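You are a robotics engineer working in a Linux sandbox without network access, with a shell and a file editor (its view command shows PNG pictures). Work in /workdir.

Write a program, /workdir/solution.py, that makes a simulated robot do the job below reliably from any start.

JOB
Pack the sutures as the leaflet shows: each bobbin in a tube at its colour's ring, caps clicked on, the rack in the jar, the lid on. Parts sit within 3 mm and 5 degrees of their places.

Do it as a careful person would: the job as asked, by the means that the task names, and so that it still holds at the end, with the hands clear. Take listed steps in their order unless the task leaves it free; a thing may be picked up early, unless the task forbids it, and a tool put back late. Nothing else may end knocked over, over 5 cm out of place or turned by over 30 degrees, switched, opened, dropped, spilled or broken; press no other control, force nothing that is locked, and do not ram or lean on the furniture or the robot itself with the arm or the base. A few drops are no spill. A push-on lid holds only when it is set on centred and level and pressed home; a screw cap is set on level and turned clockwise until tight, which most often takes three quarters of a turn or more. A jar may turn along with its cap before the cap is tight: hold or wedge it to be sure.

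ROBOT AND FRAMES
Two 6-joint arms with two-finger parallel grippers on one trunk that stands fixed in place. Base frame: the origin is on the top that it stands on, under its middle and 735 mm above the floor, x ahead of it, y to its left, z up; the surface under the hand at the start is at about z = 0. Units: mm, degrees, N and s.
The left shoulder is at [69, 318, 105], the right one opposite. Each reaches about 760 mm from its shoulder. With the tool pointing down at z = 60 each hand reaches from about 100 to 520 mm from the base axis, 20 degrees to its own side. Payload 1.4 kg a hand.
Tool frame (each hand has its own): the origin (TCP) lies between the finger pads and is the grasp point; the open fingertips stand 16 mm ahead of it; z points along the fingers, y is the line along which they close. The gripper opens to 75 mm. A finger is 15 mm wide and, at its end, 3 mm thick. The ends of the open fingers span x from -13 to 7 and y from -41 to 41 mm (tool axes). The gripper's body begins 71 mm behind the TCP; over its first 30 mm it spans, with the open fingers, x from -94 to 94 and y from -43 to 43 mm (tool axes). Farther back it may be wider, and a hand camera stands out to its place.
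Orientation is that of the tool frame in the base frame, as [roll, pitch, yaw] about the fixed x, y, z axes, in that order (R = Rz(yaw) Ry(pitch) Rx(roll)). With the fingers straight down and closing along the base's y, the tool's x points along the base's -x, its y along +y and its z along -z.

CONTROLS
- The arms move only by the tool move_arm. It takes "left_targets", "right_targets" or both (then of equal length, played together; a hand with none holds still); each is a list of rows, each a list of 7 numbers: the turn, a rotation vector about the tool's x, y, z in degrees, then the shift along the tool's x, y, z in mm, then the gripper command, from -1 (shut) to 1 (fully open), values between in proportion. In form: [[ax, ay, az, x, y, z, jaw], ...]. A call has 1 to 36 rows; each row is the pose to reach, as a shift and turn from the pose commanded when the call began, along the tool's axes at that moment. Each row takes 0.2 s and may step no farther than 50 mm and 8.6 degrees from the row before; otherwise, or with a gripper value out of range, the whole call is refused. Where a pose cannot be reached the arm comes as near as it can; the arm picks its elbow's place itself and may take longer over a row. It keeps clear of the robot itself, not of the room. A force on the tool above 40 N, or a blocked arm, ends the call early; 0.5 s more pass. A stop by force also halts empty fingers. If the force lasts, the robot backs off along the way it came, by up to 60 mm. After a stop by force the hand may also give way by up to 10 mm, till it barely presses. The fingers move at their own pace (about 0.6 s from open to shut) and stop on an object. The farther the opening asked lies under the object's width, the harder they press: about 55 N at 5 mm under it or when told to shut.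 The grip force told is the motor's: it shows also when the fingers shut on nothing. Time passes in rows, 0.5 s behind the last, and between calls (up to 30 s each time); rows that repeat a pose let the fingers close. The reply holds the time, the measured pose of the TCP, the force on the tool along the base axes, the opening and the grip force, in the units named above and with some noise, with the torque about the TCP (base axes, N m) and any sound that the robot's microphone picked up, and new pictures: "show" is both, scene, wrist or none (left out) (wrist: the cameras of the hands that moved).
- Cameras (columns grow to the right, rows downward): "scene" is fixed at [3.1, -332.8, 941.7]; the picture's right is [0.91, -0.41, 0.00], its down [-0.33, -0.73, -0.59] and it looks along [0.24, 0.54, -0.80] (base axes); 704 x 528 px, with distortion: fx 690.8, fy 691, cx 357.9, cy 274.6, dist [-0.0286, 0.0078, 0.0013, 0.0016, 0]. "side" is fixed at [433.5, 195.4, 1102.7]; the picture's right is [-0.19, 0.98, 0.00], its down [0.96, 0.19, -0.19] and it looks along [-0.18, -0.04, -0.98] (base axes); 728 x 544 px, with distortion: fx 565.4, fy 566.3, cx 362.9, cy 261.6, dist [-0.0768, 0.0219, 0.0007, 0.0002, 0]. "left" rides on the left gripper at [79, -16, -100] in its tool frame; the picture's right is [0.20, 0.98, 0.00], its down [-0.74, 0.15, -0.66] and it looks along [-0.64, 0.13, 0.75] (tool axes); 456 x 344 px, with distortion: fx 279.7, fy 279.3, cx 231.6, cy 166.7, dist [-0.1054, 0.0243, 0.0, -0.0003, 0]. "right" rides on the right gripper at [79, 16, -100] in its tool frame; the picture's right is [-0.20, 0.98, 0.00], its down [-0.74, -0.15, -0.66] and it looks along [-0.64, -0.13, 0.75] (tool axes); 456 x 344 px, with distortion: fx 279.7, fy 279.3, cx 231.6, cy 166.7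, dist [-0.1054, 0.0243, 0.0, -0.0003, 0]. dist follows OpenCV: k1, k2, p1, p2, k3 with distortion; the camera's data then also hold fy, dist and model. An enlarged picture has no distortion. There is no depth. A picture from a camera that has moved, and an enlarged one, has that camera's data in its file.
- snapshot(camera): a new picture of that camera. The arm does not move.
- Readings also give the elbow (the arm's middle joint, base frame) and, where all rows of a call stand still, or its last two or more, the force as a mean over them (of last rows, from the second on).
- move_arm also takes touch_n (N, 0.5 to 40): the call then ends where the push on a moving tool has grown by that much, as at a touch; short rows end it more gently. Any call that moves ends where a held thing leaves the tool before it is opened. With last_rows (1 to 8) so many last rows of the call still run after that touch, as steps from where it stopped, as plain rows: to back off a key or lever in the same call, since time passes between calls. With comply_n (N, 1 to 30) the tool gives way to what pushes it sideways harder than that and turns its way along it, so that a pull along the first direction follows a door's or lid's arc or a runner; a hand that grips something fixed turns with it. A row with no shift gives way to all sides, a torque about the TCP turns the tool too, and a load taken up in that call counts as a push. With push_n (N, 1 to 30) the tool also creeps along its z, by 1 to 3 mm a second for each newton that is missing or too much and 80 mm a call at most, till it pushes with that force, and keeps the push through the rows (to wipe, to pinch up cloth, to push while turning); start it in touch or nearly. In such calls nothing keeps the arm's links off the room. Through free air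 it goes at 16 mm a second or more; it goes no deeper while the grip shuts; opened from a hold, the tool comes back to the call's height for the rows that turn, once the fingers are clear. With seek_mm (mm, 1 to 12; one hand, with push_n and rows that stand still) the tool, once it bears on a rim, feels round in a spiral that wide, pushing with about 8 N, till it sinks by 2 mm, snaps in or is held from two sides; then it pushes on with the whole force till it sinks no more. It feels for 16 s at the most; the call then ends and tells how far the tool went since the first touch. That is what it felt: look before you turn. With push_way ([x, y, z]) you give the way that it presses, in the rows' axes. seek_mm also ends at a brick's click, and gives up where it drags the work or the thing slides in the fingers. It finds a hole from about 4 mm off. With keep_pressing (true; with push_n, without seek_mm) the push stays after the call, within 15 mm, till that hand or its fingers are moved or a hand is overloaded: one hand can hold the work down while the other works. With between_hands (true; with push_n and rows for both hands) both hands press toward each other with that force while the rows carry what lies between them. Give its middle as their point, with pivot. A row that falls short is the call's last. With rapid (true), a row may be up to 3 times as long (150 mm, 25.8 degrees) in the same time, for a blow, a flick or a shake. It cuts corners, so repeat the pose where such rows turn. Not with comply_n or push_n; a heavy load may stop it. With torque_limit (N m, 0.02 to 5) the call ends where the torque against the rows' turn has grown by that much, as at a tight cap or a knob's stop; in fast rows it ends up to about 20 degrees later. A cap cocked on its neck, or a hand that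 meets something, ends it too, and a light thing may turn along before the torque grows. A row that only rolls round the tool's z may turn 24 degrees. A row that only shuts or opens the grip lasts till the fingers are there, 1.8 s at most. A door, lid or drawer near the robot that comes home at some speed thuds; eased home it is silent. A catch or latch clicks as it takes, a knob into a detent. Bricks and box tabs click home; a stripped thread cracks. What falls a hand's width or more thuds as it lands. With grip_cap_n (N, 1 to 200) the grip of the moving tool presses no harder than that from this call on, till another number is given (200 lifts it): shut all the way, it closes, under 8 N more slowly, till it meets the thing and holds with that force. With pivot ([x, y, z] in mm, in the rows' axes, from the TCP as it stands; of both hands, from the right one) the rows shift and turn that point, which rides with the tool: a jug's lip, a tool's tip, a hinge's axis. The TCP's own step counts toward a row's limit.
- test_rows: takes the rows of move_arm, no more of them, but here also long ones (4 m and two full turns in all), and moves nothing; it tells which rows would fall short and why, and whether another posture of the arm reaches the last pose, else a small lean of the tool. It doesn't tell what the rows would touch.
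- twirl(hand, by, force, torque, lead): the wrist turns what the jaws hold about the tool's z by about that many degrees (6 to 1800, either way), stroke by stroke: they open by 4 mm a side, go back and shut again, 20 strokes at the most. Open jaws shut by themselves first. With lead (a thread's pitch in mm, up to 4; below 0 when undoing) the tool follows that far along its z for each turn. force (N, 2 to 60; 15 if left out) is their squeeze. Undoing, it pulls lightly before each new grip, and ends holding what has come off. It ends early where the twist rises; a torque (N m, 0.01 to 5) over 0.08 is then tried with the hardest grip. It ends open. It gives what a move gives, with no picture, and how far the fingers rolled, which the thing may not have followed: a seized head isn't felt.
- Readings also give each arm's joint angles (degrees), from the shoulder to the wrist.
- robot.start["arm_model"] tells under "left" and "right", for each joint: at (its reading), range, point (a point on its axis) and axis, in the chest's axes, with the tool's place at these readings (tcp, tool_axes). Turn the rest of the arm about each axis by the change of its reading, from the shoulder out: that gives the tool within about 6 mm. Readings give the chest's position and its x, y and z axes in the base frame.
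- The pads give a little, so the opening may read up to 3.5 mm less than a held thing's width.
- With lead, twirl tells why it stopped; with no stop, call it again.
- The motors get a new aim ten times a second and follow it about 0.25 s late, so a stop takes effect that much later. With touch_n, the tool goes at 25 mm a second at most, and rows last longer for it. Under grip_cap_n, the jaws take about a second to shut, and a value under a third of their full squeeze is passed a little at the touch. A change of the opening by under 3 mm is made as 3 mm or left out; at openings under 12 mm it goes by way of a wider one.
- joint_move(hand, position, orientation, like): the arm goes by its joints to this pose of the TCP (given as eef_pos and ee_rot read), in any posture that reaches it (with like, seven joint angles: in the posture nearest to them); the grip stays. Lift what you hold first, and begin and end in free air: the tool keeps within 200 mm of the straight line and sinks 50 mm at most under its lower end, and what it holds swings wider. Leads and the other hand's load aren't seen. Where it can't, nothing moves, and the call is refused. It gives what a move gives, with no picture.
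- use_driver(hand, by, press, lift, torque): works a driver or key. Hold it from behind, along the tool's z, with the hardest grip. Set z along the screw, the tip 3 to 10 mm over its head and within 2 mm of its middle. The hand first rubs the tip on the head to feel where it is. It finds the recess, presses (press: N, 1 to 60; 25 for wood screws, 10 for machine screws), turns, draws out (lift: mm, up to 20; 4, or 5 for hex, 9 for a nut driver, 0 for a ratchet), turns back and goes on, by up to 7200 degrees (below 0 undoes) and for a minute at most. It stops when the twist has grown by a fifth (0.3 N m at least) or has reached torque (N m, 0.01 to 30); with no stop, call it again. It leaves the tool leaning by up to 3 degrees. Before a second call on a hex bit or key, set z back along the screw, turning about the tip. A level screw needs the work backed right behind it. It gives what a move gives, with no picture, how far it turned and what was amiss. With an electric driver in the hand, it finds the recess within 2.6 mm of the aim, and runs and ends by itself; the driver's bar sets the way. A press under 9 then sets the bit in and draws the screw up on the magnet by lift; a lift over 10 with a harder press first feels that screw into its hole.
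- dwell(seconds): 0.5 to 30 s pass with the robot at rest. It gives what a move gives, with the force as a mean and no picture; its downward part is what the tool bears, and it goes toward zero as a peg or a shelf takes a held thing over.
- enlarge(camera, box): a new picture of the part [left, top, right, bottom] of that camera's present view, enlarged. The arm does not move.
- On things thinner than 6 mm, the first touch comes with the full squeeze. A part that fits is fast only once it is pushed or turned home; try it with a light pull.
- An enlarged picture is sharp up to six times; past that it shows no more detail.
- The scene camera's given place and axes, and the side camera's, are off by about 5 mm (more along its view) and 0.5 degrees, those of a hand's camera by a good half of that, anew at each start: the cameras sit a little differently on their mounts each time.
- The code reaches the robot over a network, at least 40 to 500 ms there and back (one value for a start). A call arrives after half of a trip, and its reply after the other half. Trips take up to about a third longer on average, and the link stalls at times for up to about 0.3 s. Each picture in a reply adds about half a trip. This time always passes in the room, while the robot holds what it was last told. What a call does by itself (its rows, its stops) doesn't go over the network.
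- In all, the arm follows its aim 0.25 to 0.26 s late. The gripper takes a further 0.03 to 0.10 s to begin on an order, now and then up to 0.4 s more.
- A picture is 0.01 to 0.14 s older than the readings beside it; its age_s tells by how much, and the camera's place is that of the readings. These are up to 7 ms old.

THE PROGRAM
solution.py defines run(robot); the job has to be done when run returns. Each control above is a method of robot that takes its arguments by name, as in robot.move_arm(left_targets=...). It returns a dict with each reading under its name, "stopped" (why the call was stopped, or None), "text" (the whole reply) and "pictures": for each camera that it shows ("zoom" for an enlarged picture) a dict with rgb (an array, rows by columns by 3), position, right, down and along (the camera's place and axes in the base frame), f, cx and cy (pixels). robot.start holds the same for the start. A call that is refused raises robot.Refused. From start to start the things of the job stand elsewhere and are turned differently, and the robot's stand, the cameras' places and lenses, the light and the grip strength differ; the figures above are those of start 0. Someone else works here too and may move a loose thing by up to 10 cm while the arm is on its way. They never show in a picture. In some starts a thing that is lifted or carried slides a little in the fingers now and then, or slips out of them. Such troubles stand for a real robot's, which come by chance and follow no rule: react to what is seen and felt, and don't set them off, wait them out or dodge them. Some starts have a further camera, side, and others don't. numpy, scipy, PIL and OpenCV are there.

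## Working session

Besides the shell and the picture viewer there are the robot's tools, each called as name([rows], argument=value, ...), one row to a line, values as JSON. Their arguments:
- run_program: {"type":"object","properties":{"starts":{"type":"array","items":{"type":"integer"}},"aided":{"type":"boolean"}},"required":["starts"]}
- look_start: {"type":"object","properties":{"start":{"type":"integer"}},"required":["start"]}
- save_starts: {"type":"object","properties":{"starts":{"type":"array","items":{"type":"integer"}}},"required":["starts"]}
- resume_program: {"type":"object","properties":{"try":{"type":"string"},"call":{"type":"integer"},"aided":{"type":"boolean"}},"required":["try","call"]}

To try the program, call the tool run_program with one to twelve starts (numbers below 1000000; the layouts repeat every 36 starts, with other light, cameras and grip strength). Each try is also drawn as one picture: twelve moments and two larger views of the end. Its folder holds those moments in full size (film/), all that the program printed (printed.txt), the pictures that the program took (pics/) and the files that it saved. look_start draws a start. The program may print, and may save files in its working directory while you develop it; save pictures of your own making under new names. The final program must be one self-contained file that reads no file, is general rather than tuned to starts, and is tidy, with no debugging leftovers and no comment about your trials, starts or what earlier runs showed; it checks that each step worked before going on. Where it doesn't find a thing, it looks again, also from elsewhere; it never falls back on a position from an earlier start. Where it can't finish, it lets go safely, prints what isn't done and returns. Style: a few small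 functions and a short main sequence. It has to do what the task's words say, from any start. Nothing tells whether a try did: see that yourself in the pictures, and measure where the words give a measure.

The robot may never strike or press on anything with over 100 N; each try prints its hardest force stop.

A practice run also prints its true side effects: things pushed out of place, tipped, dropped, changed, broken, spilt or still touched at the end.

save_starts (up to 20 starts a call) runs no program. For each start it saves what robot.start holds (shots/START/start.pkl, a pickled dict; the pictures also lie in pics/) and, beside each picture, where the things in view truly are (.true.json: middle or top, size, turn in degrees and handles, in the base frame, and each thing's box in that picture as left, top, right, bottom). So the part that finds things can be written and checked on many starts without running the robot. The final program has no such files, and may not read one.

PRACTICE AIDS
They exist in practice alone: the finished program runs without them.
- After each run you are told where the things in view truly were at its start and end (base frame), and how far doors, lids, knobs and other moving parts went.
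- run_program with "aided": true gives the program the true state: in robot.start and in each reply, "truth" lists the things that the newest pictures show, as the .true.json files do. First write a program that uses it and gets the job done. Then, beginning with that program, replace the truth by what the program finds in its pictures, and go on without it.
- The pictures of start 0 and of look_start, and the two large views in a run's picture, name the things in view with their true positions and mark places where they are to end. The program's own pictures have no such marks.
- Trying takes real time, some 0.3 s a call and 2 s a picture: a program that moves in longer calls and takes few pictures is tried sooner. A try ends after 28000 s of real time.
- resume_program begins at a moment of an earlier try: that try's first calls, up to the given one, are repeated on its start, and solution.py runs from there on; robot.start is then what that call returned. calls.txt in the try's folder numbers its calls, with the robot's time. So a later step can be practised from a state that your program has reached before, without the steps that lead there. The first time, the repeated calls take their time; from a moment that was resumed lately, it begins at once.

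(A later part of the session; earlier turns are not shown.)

View /workdir/view/a.png

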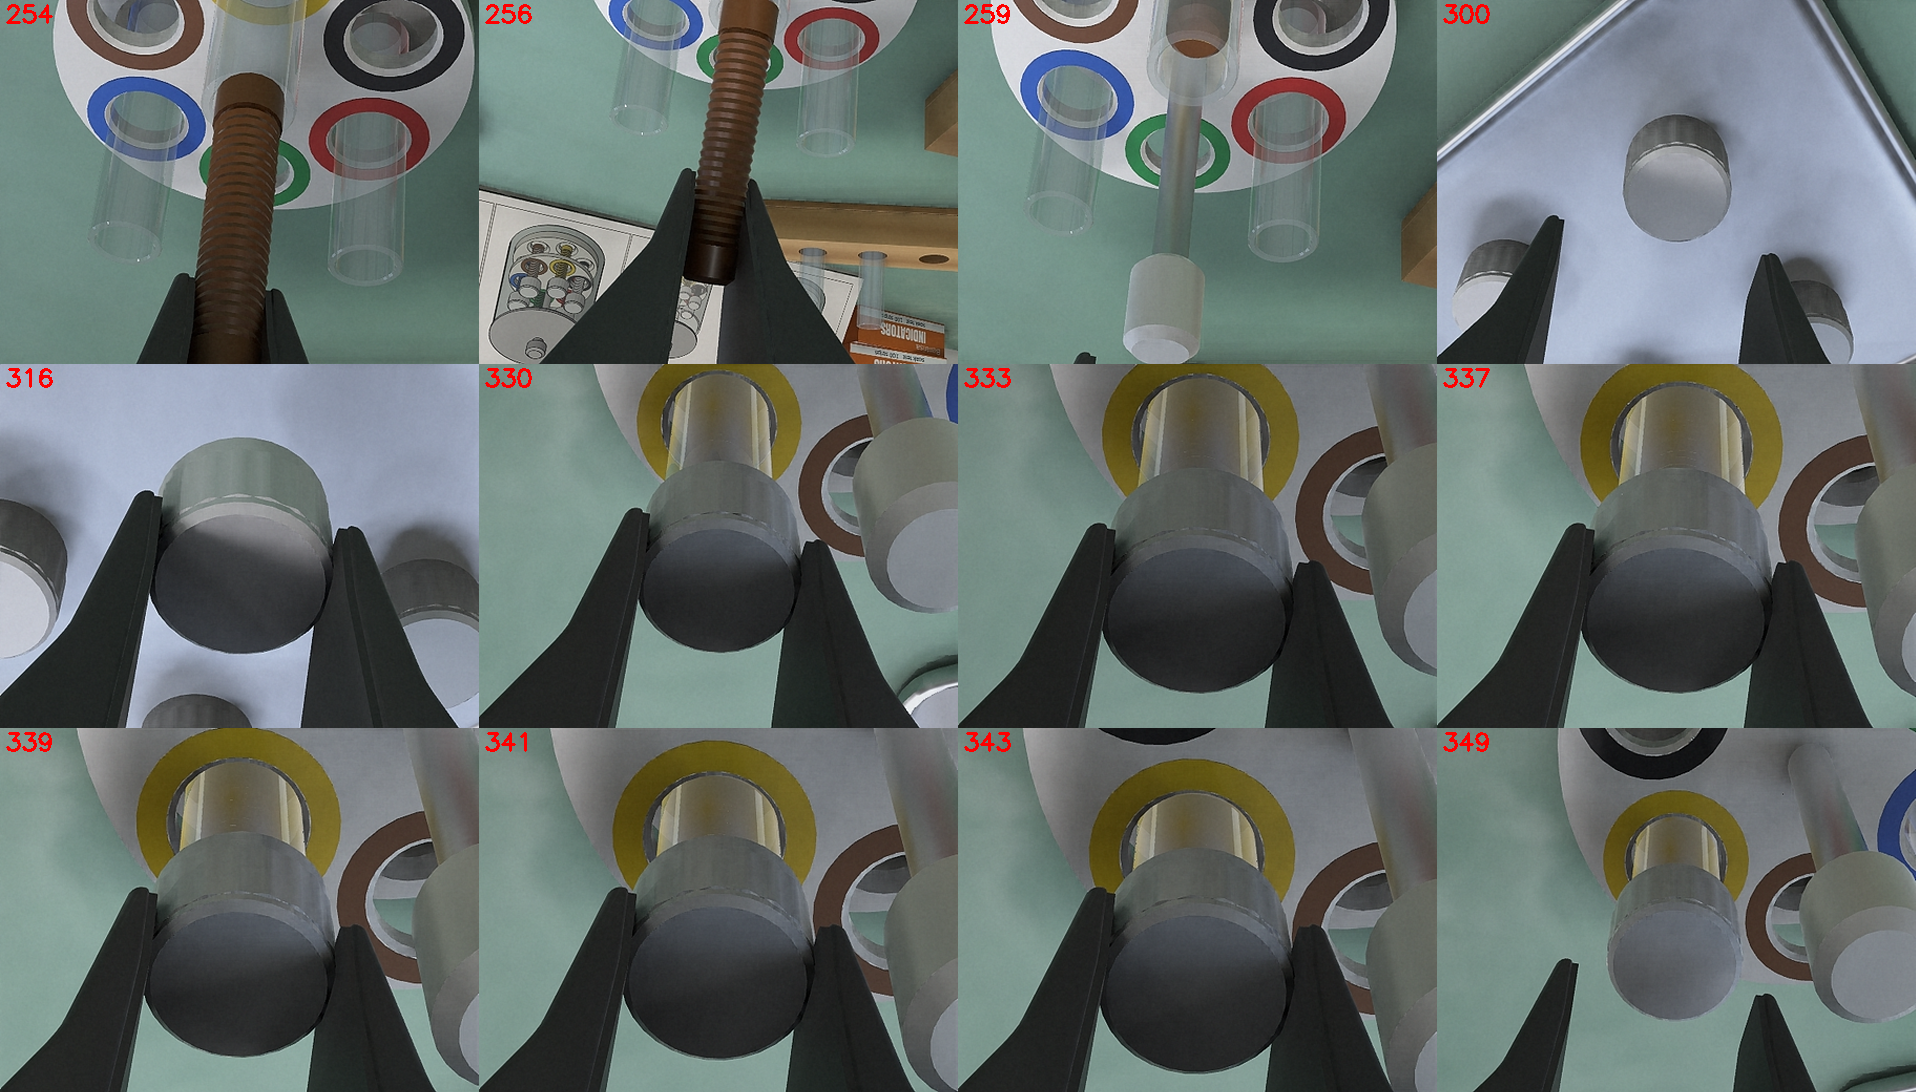

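```bash
cd /workdir/runs; for s in 0 2; do echo == $s; sed -n '/FOUND/,$p' 011_start$s/log.txt | grep -E -A1 'PLAN|DESCEND|foot|HELD|stopped|heard' | grep -E 'PLAN|foot|HELD|stopped|heard|rows' | sed "s/  */ /g; s/'stops so far[^}]*//" | grep -v -E ' [0-9][0-9]rows|1rows' | cut -c1-175; done
```

```text
== 0
[ 90 254.7] PLAN tube 0.58 hole 5 z 6 tilt 5 az 30 -10
[102 271.0] HELD [-0.57 -0.03 0.14 0.21 0.3 -0.01]
[103 272.9] l 5rows last[ -5.53 -2.14 -39.18 -1. ] pos[384.1 472.4 120. ] F[-2.7 -1.6 -1.1] open 16.3 gf 20.9 
[130 302.2] l 5rows last[ 1.51 0.95 10.34 -1. ] pos[242.8 192.4 107.8] F[ 1. -0.8 -0.1] open 16.1 gf 20.9 
[130 302.2] foot 32.56007419464609
[132 304.3] l 6rows last[ 4.2 0.25 26.48 -1. ] pos[241.3 190.2 80.3] F[-0.5 0.6 0.4] open 16.1 gf 20.9 
[132 304.3] foot 5.00780556784065
[136 307.1] PLAN tube 0.64 hole 3 z 6 tilt 30 az 30 20
[146 319.4] HELD [-0.16 0.47 -0.09 0.31 -1.23 -0.16]
[147 321.3] l 5rows last[-21.48 -0.27 -33.02 -1. ] pos[361.6 506.7 122.4] F[ 0.8 0.1 -1.3] open 16.1 gf 21.4 
[169 344.8] l 5rows last[ 4.76 0.93 9.17 -1. ] pos[180.3 196.9 106.8] F[-0.6 -2.2 1.2] open 16.1 gf 20.7 
[169 344.8] foot 33.439594546025695
[171 346.9] l 6rows last[14.28 0.36 23.47 -1. ] pos[179. 194.9 80.5] F[0.4 0. 1.1] open 16.1 gf 21.4 
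[171 346.9] foot 7.219730769468032
[175 349.8] PLAN tube 0.93 hole 1 z 6 tilt 30 az 20 -100
[189 366.1] HELD [-0.2 0.31 0.85 0.25 -1.38 -0.13]
[190 368.0] l 5rows last[-21.9 -0.28 -33.35 -1. ] pos[397.4 433.8 120.3] F[-1.8 -0.6 -1.5] open 16.1 gf 21.1 
[212 392.3] l 5rows last[ 5.57 -0.29 10.31 -1. ] pos[230.5 250.8 105.2] F[ 0.1 -0.4 0.5] open 16.1 gf 21.3 
[212 392.3] foot 32.44649335912332
[214 394.4] l 6rows last[13.71 -2.54 22.65 -1. ] pos[229.2 252. 77.9] F[-0.5 -0.5 0.5] open 16.1 gf 20.8 
[214 394.4] foot 5.080364880480886
[218 397.2] PLAN bobbin 0.53 hole 3 z 46 tilt 25 az 70 10
[231 416.0] HELD [ 0.31 0.58 1.79 -0.29 -1.88 -0.22]
[232 417.9] l 5rows last[-18.31 -1.44 -35.99 -1. ] pos[233.1 558.6 108.5] F[-0.1 0.3 -1.3] open 10.8 gf 21.6 
[253 440.1] l 5rows last[ 5.03 0.53 10.32 -1. ] pos[179.9 197.5 132.7] F[-3. 0.7 19.2] open 10.8 gf 21.6 
[253 440.1] foot 70.74854172883076
[255 442.1] l 6rows last[10.97 0.63 21.68 -1. ] pos[196.5 200.7 125. ] F[-0.9 1.2 5.1] open 10.8 gf 20.4 {'stopped': 'stopped in row 6 (left hand): the force on the tool passe
[255 442.1] foot 64.01319186109065
[259 444.9] PLAN bobbin 0.63 hole 1 z 54 tilt 15 az 60 -10
[268 456.0] HELD [ 0.22 0.35 0.61 0.45 -1.62 0.07]
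[269 458.0] l 5rows last[-11.11 -2.06 -37.59 -1. ] pos[238.6 517.6 107.5] F[-1.6 0.7 -0.9] open 10.8 gf 23.7 {}
[292 481.7] l 5rows last[ 3.65 0.61 10.81 -1. ] pos[225. 245.5 135.3] F[-0.7 0.3 15.8] open 10.8 gf 23.9 {}
[292 481.7] foot 71.66564410150463
[294 483.4] l 4rows last[ 4.23 0.65 17.34 -1. ] pos[238.3 242.8 122.2] F[ 0.2 0. 20. ] open 10.8 gf 23.9 {}
[294 483.4] foot 58.18558600691445
[298 486.2] PLAN cap 1.17 hole 3 z 66 tilt 0 az -50 -120
[314 504.5] HELD [-1.09 -0.34 -0.91 0.15 -0.37 0.03]
[315 506.4] l 5rows last[ -1.35 -1.75 -38.84 -1. ] pos[231.6 60.3 70. ] F[-1.6 2.3 -1.7] open 21.5 gf 21.1 {}
[332 523.0] l 3rows last[ 0.09 -0.07 3.33 -1. ] pos[186.1 197.6 99.6] F[ 1.4 -1.3 0.9] open 21.5 gf 21.3 {}
[332 523.0] foot 75.7740345105976
[334 524.3] l 2rows last[-1.02 -0.32 2.66 -1. ] pos[185.1 196. 96.7] F[ 1.5 -0.3 0.4] open 21.5 gf 22.1 {}
[334 524.3] foot 72.79915630600014
[336 525.6] l 2rows last[ 0.95 -0.29 2.81 -1. ] pos[184.6 196.2 94.3] F[0.3 0.6 0.7] open 21.5 gf 21.8 {}
[336 525.6] foot 70.41633497578925
[338 527.2] l 3rows last[ 0.76 0.14 3.49 -1. ] pos[185.8 197.1 91.3] F[ 0. -1.2 5.3] open 21.5 gf 21.8 {}
[338 527.2] foot 67.42776020765221
[340 528.7] l 3rows last[-0.69 -0.39 3.75 -1. ] pos[186.5 198. 90.1] F[-1.4 -1.4 12.9] open 21.5 gf 21.2 {}
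[340 528.7] foot 66.38319620997245
[342 530.2] l 3rows last[-1.69 -0.57 5.1 -1. ] pos[186.5 198.7 86.3] F[-2.2 -2.2 17.9] open 21.7 gf 22.1 {'heard': 'snap', }
[342 530.2] foot 62.65547713158951
[344 531.7] l 3rows last[-2.52 -0.15 4.17 -1. ] pos[186.4 199.4 83.3] F[-2.2 -1.5 17.3] open 21.5 gf 21.4 {}
[344 531.7] foot 59.576730920569986
[349 534.7] PLAN cap 1.24 hole 1 z 66 tilt 5 az -60 -100
[360 548.5] HELD [-0.71 -0.28 1.08 -0.06 -1.15 0.08]
[361 550.4] l 5rows last[ -5.31 -1.73 -40.57 -1. ] pos[227.3 5.4 71.3] F[ 0.2 -1. -1.7] open 21.3 gf 21.0 {}
[378 566.8] l 3rows last[ 0.47 0.02 3.13 -1. ] pos[226.3 244.8 99.3] F[-0.1 0.1 3.9] open 21.3 gf 21.6 {}
[378 566.8] foot 77.23724909854852
[380 568.4] l 3rows last[ 0.43 -0.72 4.42 -1. ] pos[225.9 246.6 96.6] F[ 0.2 -0.1 9. ] open 21.5 gf 21.2 {}
[380 568.4] foot 74.64302356357359
[382 569.9] l 3rows last[-1.33 -0.12 4.44 -1. ] pos[226.5 249.2 94.4] F[-0.2 1. 15.4] open 21.5 gf 21.4 {}
[382 569.9] foot 72.56199001095187
[384 571.5] l 4rows last[-3.73 -0.04 5.69 -1. ] pos[226.6 249. 91.4] F[-0.1 -0.2 20. ] open 21.3 gf 21.6 {}
[384 571.5] foot 69.62704509965918
[386 573.4] l 4rows last[-3.85 -0.11 5.48 -1. ] pos[226.4 247.7 86.6] F[ 0.6 1.5 23.1] open 21.5 gf 22.1 {}
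[386 573.4] foot 64.74444745410754
[388 575.0] l 3rows last[-2.61 -0.39 4.25 -1. ] pos[225.8 249.8 84.1] F[-1. 2. 26.2] open 21.5 gf 22.0 {}
[388 575.0] foot 62.38434461546943
[390 577.3] l 4rows last[-4.76 0.5 4.32 -1. ] pos[226. 249.4 80.8] F[-1.2 1.8 28.5] open 21.3 gf 26.4 {}
[390 577.3] foot 59.04625098538427
== 2
[ 85 263.9] PLAN tube 0.25 hole 2 z 6 tilt 30 az 0 -60
[ 98 282.4] HELD [ 0.14 0.5 1.88 0.23 -1.4 0.06]
[ 99 284.8] l 5rows last[-22.63 -0.17 -33.77 -1. ] pos[361.2 317.8 122.3] F[ 0.9 0.2 -0.5] open 16.1 gf 22.3 
[124 315.5] l 5rows last[ 4.36 -0.17 9.36 -1. ] pos[257.5 124.2 114.5] F[-2. 1.9 13.2] open 16.1 gf 22.4 
[124 315.5] foot 37.4077976980817
[126 318.3] l 7rows last[18.06 -0.22 25.83 -1. ] pos[265.8 108.1 95.2] F[-4. 2.9 21.8] open 16.4 gf 23.8 
[126 318.3] foot 17.46910328215931
[130 322.0] PLAN tube 0.57 hole 5 z 6 tilt 0 az 10 -20
[146 344.1] HELD [-0.59 -0.21 0.36 -0.43 0.5 0.2 ]
[147 346.5] l 5rows last[ -2.5 0.49 -39.57 -1. ] pos[362.5 361.2 117.1] F[-0.9 -0.1 -1.5] open 16.1 gf 22.0 
[166 370.8] l 5rows last[ 1.56 0.75 10.58 -1. ] pos[289.2 62.6 107.7] F[ 2.2 -0.7 0.5] open 16.1 gf 21.9 
[166 370.8] foot 31.276017217613063
[168 373.4] l 6rows last[ 1.84 0.45 25.11 -1. ] pos[289.1 63.7 83.4] F[-0.2 -0.2 0.8] open 16.1 gf 22.7 
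[168 373.4] foot 6.981705834270682
[172 377.2] PLAN tube 0.62 hole 3 z 6 tilt 35 az 0 20
[185 394.7] HELD [ 0.49 0.48 0.7 0.26 -0.59 0.09]
[186 397.2] l 5rows last[-25.08 -0.58 -30.51 -1. ] pos[362.9 276.1 122.4] F[-0.9 -0.1 -1.6] open 16.1 gf 21.9 
[201 415.3] l 5rows last[ 6.93 1.21 9.11 -1. ] pos[234.5 82.6 108.6] F[-0.1 1.2 -0.2] open 16.1 gf 21.4 
[201 415.3] foot 32.829708202757864
[203 417.9] l 6rows last[17.02 3.18 20.2 -1. ] pos[232.6 82.6 81.9] F[1.4 0.1 0.3] open 16.1 gf 21.5 
[203 417.9] foot 6.044180377047779
[207 421.4] PLAN bobbin 0.31 hole 2 z 46 tilt 25 az 50 -60
[218 437.4] HELD [ 1.27 0.58 0.89 0.6 -1.43 -0.11]
[219 439.9] l 5rows last[-19.32 -1.5 -34.98 -1. ] pos[266. 437.4 110.5] F[-1.2 -0.5 -2.4] open 10.8 gf 23.1 
[245 473.0] l 5rows last[ 4.38 -0.42 9.99 -1. ] pos[255.5 124.9 135.1] F[-1.6 1. -1.6] open 10.8 gf 22.6 
[245 473.0] foot 67.71151817262984
[247 475.3] l 5rows last[ 8.74 0.38 20.02 -1. ] pos[256.1 125.1 114.4] F[-0.1 0.3 -0.1] open 10.8 gf 22.8 
[247 475.3] foot 47.06682823813298
[251 478.8] PLAN bobbin 0.41 hole 3 z 46 tilt 25 az 50 0
[268 503.0] HELD [ 0.77 0.44 0.29 -0.02 -1.3 -0.03]
[269 505.4] l 5rows last[-18.85 -1.69 -34.79 -1. ] pos[254.3 396.8 109.9] F[ 0.3 0. -1.8] open 10.8 gf 25.3 
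[284 523.8] l 5rows last[ 5.97 0.96 10.06 -1. ] pos[233.6 85.8 140. ] F[-2.4 1.2 16.2] open 10.8 gf 25.3 
[284 523.8] foot 72.076037985739
[286 526.3] l 6rows last[12.77 1.77 22.59 -1. ] pos[237.3 85.4 117.4] F[-5.4 1.2 24.8] open 10.8 gf 25.0 
[286 526.3] foot 49.4592873786155
[291 531.0] PLAN cap 1.07 hole 3 z 66 tilt 10 az -60 0
[305 550.1] HELD [-0.58 -0.13 1.23 0.4 -0.68 -0.06]
[306 552.5] l 5rows last[ -9.28 -0.01 -39.42 -1. ] pos[245.7 -47.4 72.8] F[ 0.7 -0.1 -1.2] open 21.3 gf 21.6 
[323 572.2] l 2rows last[ 0.73 -0.07 2.58 -1. ] pos[232.7 88.5 101.5] F[-1.1 1.2 0.4] open 21.3 gf 21.6 
[323 572.2] foot 76.0143018731971
[325 574.0] l 2rows last[ 0.39 0.4 2.92 -1. ] pos[233.2 88.1 98.3] F[ 0.3 -0.9 0.4] open 21.3 gf 21.7 
[325 574.0] foot 72.70621497271479
[327 575.8] l 2rows last[ 0.73 0.6 2.78 -1. ] pos[232.8 89.4 96.5] F[ 0.7 -0.8 3.2] open 21.3 gf 21.7 
[327 575.8] foot 70.91054568106841
[329 577.7] l 3rows last[ 0.41 -0.43 4.02 -1. ] pos[231.3 88.7 94.5] F[-2.2 1.1 11. ] open 21.3 gf 21.5 
[329 577.7] foot 68.94234739037474
[331 579.7] l 3rows last[-0.75 0.12 5.09 -1. ] pos[230.5 88.5 93.1] F[-1.6 1.5 20.3] open 21.3 gf 22.0 
[331 579.7] foot 67.6257883468702
[333 581.9] l 4rows last[-1.14 0.47 6.78 -1. ] pos[230.2 90.6 88.6] F[-1.6 -1.1 27.2] open 21.3 gf 21.4 
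[333 581.9] foot 63.337266087543966
[335 583.9] l 3rows last[-1.88 -1.52 5.3 -1. ] pos[230.9 88.7 93.4] F[-0.7 0.4 17.9] open 21.3 gf 21.7 {'stopped': 'stopped in row 3 (left hand): the force on the tool passed 
[335 583.9] foot 67.70365177782959
[341 589.5] PLAN cap 2.0 hole 2 z 66 tilt 35 az -60 -90
[358 613.0] HELD [-0.07 -0.04 0.53 0.17 -1.5 0.27]
[359 615.3] l 5rows last[-26.07 -0.88 -30.6 -1. ] pos[ 306.2 -142.9 78.8] F[ 0. 0.6 -0.7] open 21.3 gf 21.6 {}
[386 647.9] l 3rows last[ 2.48 -0.88 2.14 -1. ] pos[254.3 124.5 102.6] F[-3.6 0.4 19.6] open 21.3 gf 22.2 {}
[386 647.9] foot 77.42371098556237
[388 649.8] l 3rows last[ 3.06 -0.17 3.36 -1. ] pos[254.1 123.7 100.5] F[-4.8 2.7 22.8] open 21.7 gf 23.9 {}
[388 649.8] foot 75.33310418689426
[390 651.8] l 3rows last[ 3.96 -0. 3.46 -1. ] pos[252.9 123. 96.7] F[-7.1 5.4 28.2] open 22.0 gf 25.5 {}
[390 651.8] foot 71.53530036545965
[392 653.9] l 3rows last[ 4.32 1.36 2.91 -1. ] pos[252. 116.6 103.3] F[-3.4 4. 15.8] open 22.0 gf 25.8 {'stopped': 'stopped in row 3 (left hand): the force on the tool passed 
[392 653.9] foot 78.26831307243681
[394 656.7] l 7rows last[15.13 1.81 6.06 -1. ] pos[250.1 117.1 97.1] F[-5.7 7.3 29.3] open 22.0 gf 26.7 {}
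[394 656.7] foot 72.20630852366449
[396 658.8] l 6rows last[12.76 4.04 3.75 -1. ] pos[249.3 109.9 103.9] F[-2.3 4.7 14. ] open 21.7 gf 23.7 {'stopped': 'stopped in row 4 (left hand): the force on the tool passe
[396 658.8] foot 79.03229252399865
[398 662.2] foot 71.15019294539711
```

```bash
cd /workdir && ls -la . src dev && wc -l src/* dev/x3.py dev/debug.py
```

```text
.:
total 88
drwxr-xr-x  9 agent agent  4096 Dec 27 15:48 .
drwxr-xr-x 22 root  root   4096 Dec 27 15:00 ..
-rwxr-xr-x  1 agent agent   212 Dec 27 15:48 build.sh
drwxr-xr-x  2 agent agent  4096 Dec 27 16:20 dev
drwxr-xr-x  2 agent agent  4096 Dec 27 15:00 pics
drwxr-xr-x 27 agent agent  4096 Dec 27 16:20 runs
drwxr-xr-x 57 agent agent  4096 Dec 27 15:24 shots
-rw-r--r--  1 agent agent 41761 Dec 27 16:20 solution.py
drwxr-xr-x  2 agent agent  4096 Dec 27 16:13 src
drwxr-xr-x  3 agent agent  4096 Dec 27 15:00 start0
drwxr-xr-x  2 agent agent  4096 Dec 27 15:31 view

dev:
total 59364
drwxr-xr-x 2 agent agent     4096 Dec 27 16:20 .
drwxr-xr-x 9 agent agent     4096 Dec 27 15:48 ..
-rw-r--r-- 1 agent agent     5416 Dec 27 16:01 c_vision_old.txt
-rw-r--r-- 1 agent agent     2788 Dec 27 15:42 d1.py
-rw-r--r-- 1 agent agent     1084 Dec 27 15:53 d2.py
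-rw-r--r-- 1 agent agent     1144 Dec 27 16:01 d3.py
-rw-r--r-- 1 agent agent     3162 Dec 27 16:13 debug.py
-rw-r--r-- 1 agent agent     2401 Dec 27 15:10 exp_lib.py
-rw-r--r-- 1 agent agent     1478 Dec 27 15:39 f1.py
-rw-r--r-- 1 agent agent     2083 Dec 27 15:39 f2.py
-rw-r--r-- 1 agent agent     2849 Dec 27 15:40 f3.py
-rw-r--r-- 1 agent agent     4704 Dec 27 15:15 fitlib.py
-rw-r--r-- 1 agent agent     1465 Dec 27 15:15 g1.py
-rw-r--r-- 1 agent agent 59450791 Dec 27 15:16 g2.pkl
-rw-r--r-- 1 agent agent     1356 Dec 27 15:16 g2.py
-rw-r--r-- 1 agent agent     1328 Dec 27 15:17 g3.py
-rw-r--r-- 1 agent agent     2103 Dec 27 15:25 g4.py
-rw-r--r-- 1 agent agent     2826 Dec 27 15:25 g5.py
-rw-r--r-- 1 agent agent  1151337 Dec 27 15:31 g6.pkl
-rw-r--r-- 1 agent agent     1256 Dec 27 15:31 g6.py
-rw-r--r-- 1 agent agent     3409 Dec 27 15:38 g7.py
-rw-r--r-- 1 agent agent      327 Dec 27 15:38 g8.py
-rw-r--r-- 1 agent agent      941 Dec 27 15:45 g9.py
-rw-r--r-- 1 agent agent     2106 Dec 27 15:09 kin.py
-rw-r--r-- 1 agent agent      872 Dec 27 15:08 kin0.py
-rw-r--r-- 1 agent agent     1204 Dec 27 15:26 kin_part.py
-rw-r--r-- 1 agent agent      258 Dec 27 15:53 lib.py
-rw-r--r-- 1 agent agent      854 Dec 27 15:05 mont.py
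-rw-r--r-- 1 agent agent     2066 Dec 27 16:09 p1.py
-rw-r--r-- 1 agent agent      791 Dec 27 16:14 p2.py
-rw-r--r-- 1 agent agent     1671 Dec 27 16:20 p3.py
-rw-r--r-- 1 agent agent      356 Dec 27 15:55 s1.py
-rw-r--r-- 1 agent agent      528 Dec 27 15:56 s2.py
-rw-r--r-- 1 agent agent     1376 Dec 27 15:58 s3.py
-rw-r--r-- 1 agent agent      643 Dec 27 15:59 s4.py
-rw-r--r-- 1 agent agent      961 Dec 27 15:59 s5.py
-rw-r--r-- 1 agent agent      270 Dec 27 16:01 s6.py
-rw-r--r-- 1 agent agent     1538 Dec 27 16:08 s7.py
-rw-r--r-- 1 agent agent      641 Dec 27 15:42 tr.py
-rw-r--r-- 1 agent agent     1184 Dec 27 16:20 v1.py
-rw-r--r-- 1 agent agent     1092 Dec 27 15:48 x1.py
-rw-r--r-- 1 agent agent      409 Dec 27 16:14 x2.py
-rw-r--r-- 1 agent agent     5116 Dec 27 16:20 x3.py

src:
total 52
drwxr-xr-x 2 agent agent 4096 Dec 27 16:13 .
drwxr-xr-x 9 agent agent 4096 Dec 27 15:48 ..
-rw-r--r-- 1 agent agent 4935 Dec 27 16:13 a_base.py
-rw-r--r-- 1 agent agent 6471 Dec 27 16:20 b_shapes.py
-rw-r--r-- 1 agent agent 6819 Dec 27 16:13 c_vision.py
-rw-r--r-- 1 agent agent 6672 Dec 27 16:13 d_arm.py
-rw-r--r-- 1 agent agent 1629 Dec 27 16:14 e_plan.py
-rw-r--r-- 1 agent agent 6957 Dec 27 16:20 f_find.py
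  132 src/a_base.py
  145 src/b_shapes.py
  130 src/c_vision.py
  136 src/d_arm.py
   34 src/e_plan.py
  155 src/f_find.py
   91 dev/x3.py
   51 dev/debug.py
  874 total
```

```bash
cd /workdir && cat src/a_base.py src/b_shapes.py
```

```text
"""Packs the sutures: tubes into the rack, bobbins by ring colour, caps on, rack into the jar, lid on.

Lengths are in mm and angles in degrees. Poses are 4 x 4 matrices; points of the table plane and of
pictures are complex numbers.
"""
from contextlib import suppress
from dataclasses import dataclass, replace
from itertools import product
from operator import itemgetter

import cv2
import numpy as np
from numpy.linalg import inv, norm
from scipy.ndimage import maximum_filter
from scipy.optimize import least_squares, linear_sum_assignment
from scipy.spatial.transform import Rotation


class Trouble(Exception):
    """A step has not worked."""


# ---------------------------------------------------------------- geometry

def shift(x=0.0, y=0.0, z=0.0):
    pose = np.tile(np.eye(4), np.broadcast(x, y, z).shape + (1, 1))
    pose[..., 0, 3], pose[..., 1, 3], pose[..., 2, 3] = x, y, z
    return pose


def spin(axis, angle):
    i, j = (axis + 1) % 3, (axis + 2) % 3
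    pose = np.tile(np.eye(4), np.shape(angle) + (1, 1))
    pose[..., i, i] = pose[..., j, j] = np.cos(np.radians(angle))
    pose[..., j, i] = np.sin(np.radians(angle))
    pose[..., i, j] = -pose[..., j, i]
    return pose


def to_pose(motion):
    """The pose of a shift and a rotation vector."""
    pose = shift(*motion[:3])
    pose[:3, :3] = cv2.Rodrigues(np.radians(motion[3:]))[0]
    return pose


def to_motion(pose):
    return np.concatenate([pose[..., :3, 3], Rotation.from_matrix(pose[..., :3, :3]).as_rotvec(degrees=True)], -1)


def displaced(pose, motion):
    """The pose shifted, and turned about its own origin, in the outer frame's axes."""
    origin = shift(*pose[:3, 3])
    return origin @ to_pose(motion) @ inv(origin) @ pose


def transform(pose, points):
    return points @ np.swapaxes(pose[..., :3, :3], -1, -2) + pose[..., None, :3, 3]


def polar(angle):
    return np.exp(1j * np.radians(angle))


def flat(pose):
    return pose[..., 0, 3] + 1j * pose[..., 1, 3]


def space(spots, z):
    return np.stack(np.broadcast_arrays(np.real(spots), np.imag(spots), z), -1)


def standing(spot, z=0.0, yaw=0.0):
    return shift(np.real(spot), np.imag(spot), z) @ spin(2, yaw)


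def leaning(azimuth, tilt):
    """A hand whose fingers point down and lean toward the azimuth, with its camera behind them."""
    return spin(2, azimuth) @ spin(1, 180 - np.asarray(tilt))


# ---------------------------------------------------------------- the arm's links

LINKS = ((2, (20, 0, 0)), (1, (0, 0, 264)), (1, (-60, 0, 245)), (1, (0, 0, 74)), (0, (0, 0, 0)), (2, (44, 0, 166.3)))
LOWEST = np.array([-140, -85, 24, -88, -88, -118])
HIGHEST = np.array([140, 115, 170, 88, 88, 118])
HOME = np.array([0, 25, 80, 75, 0, 0])


def forward(joints):
    pose = np.eye(4)
    for (axis, link), angle in zip(LINKS, np.moveaxis(joints, -1, 0)):
        pose = pose @ spin(axis, angle) @ shift(*link)
    return pose


def inverse(pose):
    """The joint angles for a tool pose; beyond reach the elbow comes out straight."""
    wrist = pose[..., :3, 3] - pose[..., :3, :3] @ LINKS[5][1]
    swing = np.degrees(np.arctan2(wrist[..., 1], wrist[..., 0]))
    hand = spin(2, -swing) @ pose
    pitch = np.arctan2(-hand[..., 0, 2], -hand[..., 2, 2]) + np.pi
    line = wrist[..., 2] + 1j * (np.hypot(wrist[..., 0], wrist[..., 1]) - 20) - 74 * np.exp(1j * pitch)
    upper, fore = 264, 245 - 60j
    bend = np.arccos(np.clip((abs(line) ** 2 - upper ** 2 - abs(fore) ** 2) / (2 * upper * abs(fore)), -1, 1))
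    shoulder = np.angle(line / (upper + abs(fore) * np.exp(1j * bend)))
    elbow = bend - np.angle(fore)
    return np.degrees(np.stack([np.radians(swing), shoulder, elbow, pitch - shoulder - elbow,
                                np.arcsin(np.clip(-hand[..., 1, 2], -1, 1)),
                                np.arctan2(hand[..., 1, 0], hand[..., 1, 1])], -1))


def hand_spheres(opening):
    """Spheres (x, y, z, radius) in the tool frame that outline the fingers, the hand and its camera."""
    z = np.r_[16:-56:-4.0]
    back = np.interp(-z, [-16, 40, 53], [-5, -55, -88])
    thickness = np.interp(-z, [-16, 10, 50], [3, 7, 27])
    fingers = [np.c_[x + 0 * z, side * (opening / 2 + out) + 0 * z, z, 0 * z]
               for x in np.linspace(7, back, 5) for side in (1, -1) for out in (0, thickness)]
    body = [(x, y, -82, 22) for x in (0, -38, -75) for y in (-30, 30)] + [(-44, 0, z, 42) for z in (-120, -170)]
    return np.vstack(fingers + body + [(20, 0, -115, 16), (50, 0, -112, 20), (82, 8, -104, 24), (82, -8, -104, 24)])


def clearance(points, radii, posts):
    """How far groups of spheres stay from upright cylinders (spot, radius, top)."""
    spots, heights = points[..., 0] + 1j * points[..., 1], points[..., 2]
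    least = np.full(spots.shape, 1e3)
    for spot, radius, top in posts:
        least = np.minimum(least, np.maximum(abs(spots - spot) - radius.real, heights - top.real))
    return (least - radii).min(-1)


# ---------------------------------------------------------------- the things

WHOLE, NEAR, FAR = (-180, 180), (-80, 80), (100, 260)
HOLES = 31.5 * polar(60 * np.arange(6))
ROW = 40 * (np.arange(6) - 2.5) + 0j
GRID = 52 * np.add.outer([-1, 0, 1], [-0.5j, 0.5j]).ravel()


@dataclass(frozen=True, eq=False)
class Shape:
    """A thing's form, described from the middle of its foot."""
    name: str
    posts: tuple            # upright cylinders (spot, radius, top) that hold all of it
    rings: tuple = ()       # circular edges: (spot, radius, height, arc as seen from the camera)
    walls: tuple = ()       # round walls: (radius, from height, to height)
    width: float = 0.0      # between the fingers
    grip: float = 0.0       # height at which it is pinched
    lines: tuple = ()       # straight edges: (from, to, number of points)
    hidden: float = 0.0     # height up to which a holder hides it

    @property
    def top(self):
        return max(top for _, _, top in self.posts)

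    @property
    def span(self):
        return max(abs(spot) + radius for spot, radius, _ in self.posts)

    def outline(self, eye):
        """Points on the edges that an eye at this place sees, and the edges' directions."""
        view = complex(eye[0], eye[1])
        points, directions = [], []
        for spot, radius, z, (first, last) in self.rings:
            count = int(np.clip(radius * 4, 24, 90) * (last - first) / 360)
            around = polar(np.angle(view - spot, deg=True) + np.linspace(first, last, count))
            points.append(space(spot + radius * around, z))
            directions.append(space(1j * around, 0))
        for radius, low, high in self.walls:
            low = max(low, self.hidden + radius)
            z = np.linspace(low, high, int(np.clip((high - low) / 1.5, 4, 30)))
            for side in (1, -1):
                angle = np.angle(view) + side * np.arccos(min(1, radius / abs(view)))
                points.append(space(radius * np.exp(1j * angle), z))
                directions.append(space(0 * z, 1))
        for first, last, count in self.lines:
            points.append(np.linspace(first, last, count))
            directions.append(np.tile(np.subtract(last, first) / norm(np.subtract(last, first)), (count, 1)))
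        points, directions = np.vstack(points), np.vstack(directions)
        return points[points[:, 2] >= self.hidden], directions[points[:, 2] >= self.hidden]


TUBE = Shape("tube", ((0, 8.5, 72),), ((0, 8.5, 72, WHOLE), (0, 7.0, 72, WHOLE), (0, 8.5, 1, NEAR)), ((8.5, 2, 70),), 17, 61)
BOBBIN = Shape("bobbin", ((0, 6, 60),), ((0, 4.5, 60, WHOLE), (0, 6, 58.5, FAR), (0, 6, 1, NEAR)), ((6, 2, 57),), 12, 50)
CAP = Shape("cap", ((0, 11, 16),), ((0, 11, 15, WHOLE), (0, 11, 0, NEAR)), ((11, 1, 14),), 22, 11.5)
RING = Shape("ring", ((0, 14.55, 40),), ((0, 14.55, 40, WHOLE), (0, 10.4, 40, WHOLE)))
RACK = Shape("rack", ((0, 47, 40), (0, 8, 118)),
             tuple((spot, *ring[1:]) for spot in HOLES for ring in RING.rings), (), 16, 109)
LID = Shape("lid", ((0, 55, 11), (0, 11, 38)), ((0, 55, 11, WHOLE), (0, 8, 38, WHOLE)), ((11, 23, 34),), 22, 28)
JAR = Shape("jar", tuple((54 * polar(angle), 4, 134) for angle in range(0, 360, 8)),
            ((0, 53.3, 134, WHOLE), (0, 50.7, 134, WHOLE), (0, 50.7, 3.5, WHOLE)),
            ((53.3, 10, 125), (50.7, 10, 125)), 2.6, 124)
TUBE_BLOCK, BOBBIN_BLOCK = (
    Shape(name, tuple((spot, 31, z) for spot in ROW),
          lines=[((-118, side, z), (118, side, z), 40) for side in (-22.5, 22.5)]
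          + [((end, -20, z), (end, 20, z), 12) for end in (-120, 120)])
    for name, z in (("block of tubes", 28), ("block of bobbins", 26)))
TRAY = Shape("tray of caps", tuple((1.15 * spot, 42, 4) for spot in GRID))
FINGERS = Shape("open fingers", (), hidden=-np.inf, lines=[
    (np.multiply(first, [1, side, 1]), np.multiply(last, [1, side, 1]), count) for side in (1, -1)
    for first, last, count in (((6.2, 40.67, 13), (6.2, 43.7, -4), 12), ((6.35, 44.45, -10), (6.3, 49.25, -22), 10),
                               ((-8, 37.2, 11.5), (-28.3, 38, -11), 14), ((6.9, 38.5, 14.4), (6.9, 39.7, 14.4), 3))])


@dataclass(frozen=True)
class Sign:
    """How a thing is known from afar: by a mark in each of its slots."""
    mark: Shape
    z: float
    slots: np.ndarray
    period: float           # of its symmetry
    least: float            # match that shows it to be there


MIDDLE = np.zeros(1)
SIGNS = {
    RACK: Sign(RING, 0, HOLES, 60, 0.5),
    BOBBIN_BLOCK: Sign(replace(BOBBIN, rings=((0, 6, 58.5, FAR), (0, 6.8, 21, NEAR)), hidden=18), 5, ROW, 180, 0.6),
    TRAY: Sign(CAP, 4, GRID, 180, 0.45),
    LID: Sign(LID, 0, MIDDLE, 1, 0.5),
    TUBE_BLOCK: Sign(replace(TUBE, rings=((0, 8.5, 72, WHOLE), (0, 9.5, 23, NEAR)), hidden=21), 5, ROW, 180, 0.45),
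    JAR: Sign(JAR, 0, MIDDLE, 1, 0.35),
}


class Thing:
    """A shape at a place. It moves with what it is on: the table, another thing or a hand."""

    def __init__(self, shape, on, local):
        self.shape, self.on, self.local = shape, on, local

    @property
    def pose(self):
        return self.on.pose @ self.local

    @pose.setter
    def pose(self, pose):
        self.local = inv(self.on.pose) @ pose

    @property
    def showing(self):
        """Its shape without what its holder hides."""
        sunk = self.on.shape.posts[0][2] - self.local[2, 3] if isinstance(self.on, Thing) else 0
        return replace(self.shape, hidden=max(0, sunk))

    def put_on(self, on):
        self.local, self.on = inv(on.pose) @ self.pose, on

    def rides_on(self, other):
        return self is other or isinstance(self.on, Thing) and self.on.rides_on(other)


class Table:
    """All that is known to stand on the table."""
    pose = np.eye(4)

    def __init__(self):
        self.things = []

    def add(self, shape, on, local):
        self.things.append(Thing(shape, on, local))
        return self.things[-1]

    def all(self, shape, on=None):
        return [thing for thing in self.things if thing.shape is shape and on in (None, thing.on)]

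    def posts(self, without=None):
        posts = [(0, 1e4, 0), (0, 60, 900)]     # the table top and the robot's trunk
        for thing in self.things:
            if not thing.rides_on(without):
                pose = thing.pose
                posts += [(flat(pose @ standing(spot)), radius, pose[2, 3] + top)
                          for spot, radius, top in thing.shape.posts]
        return np.array(posts)
```

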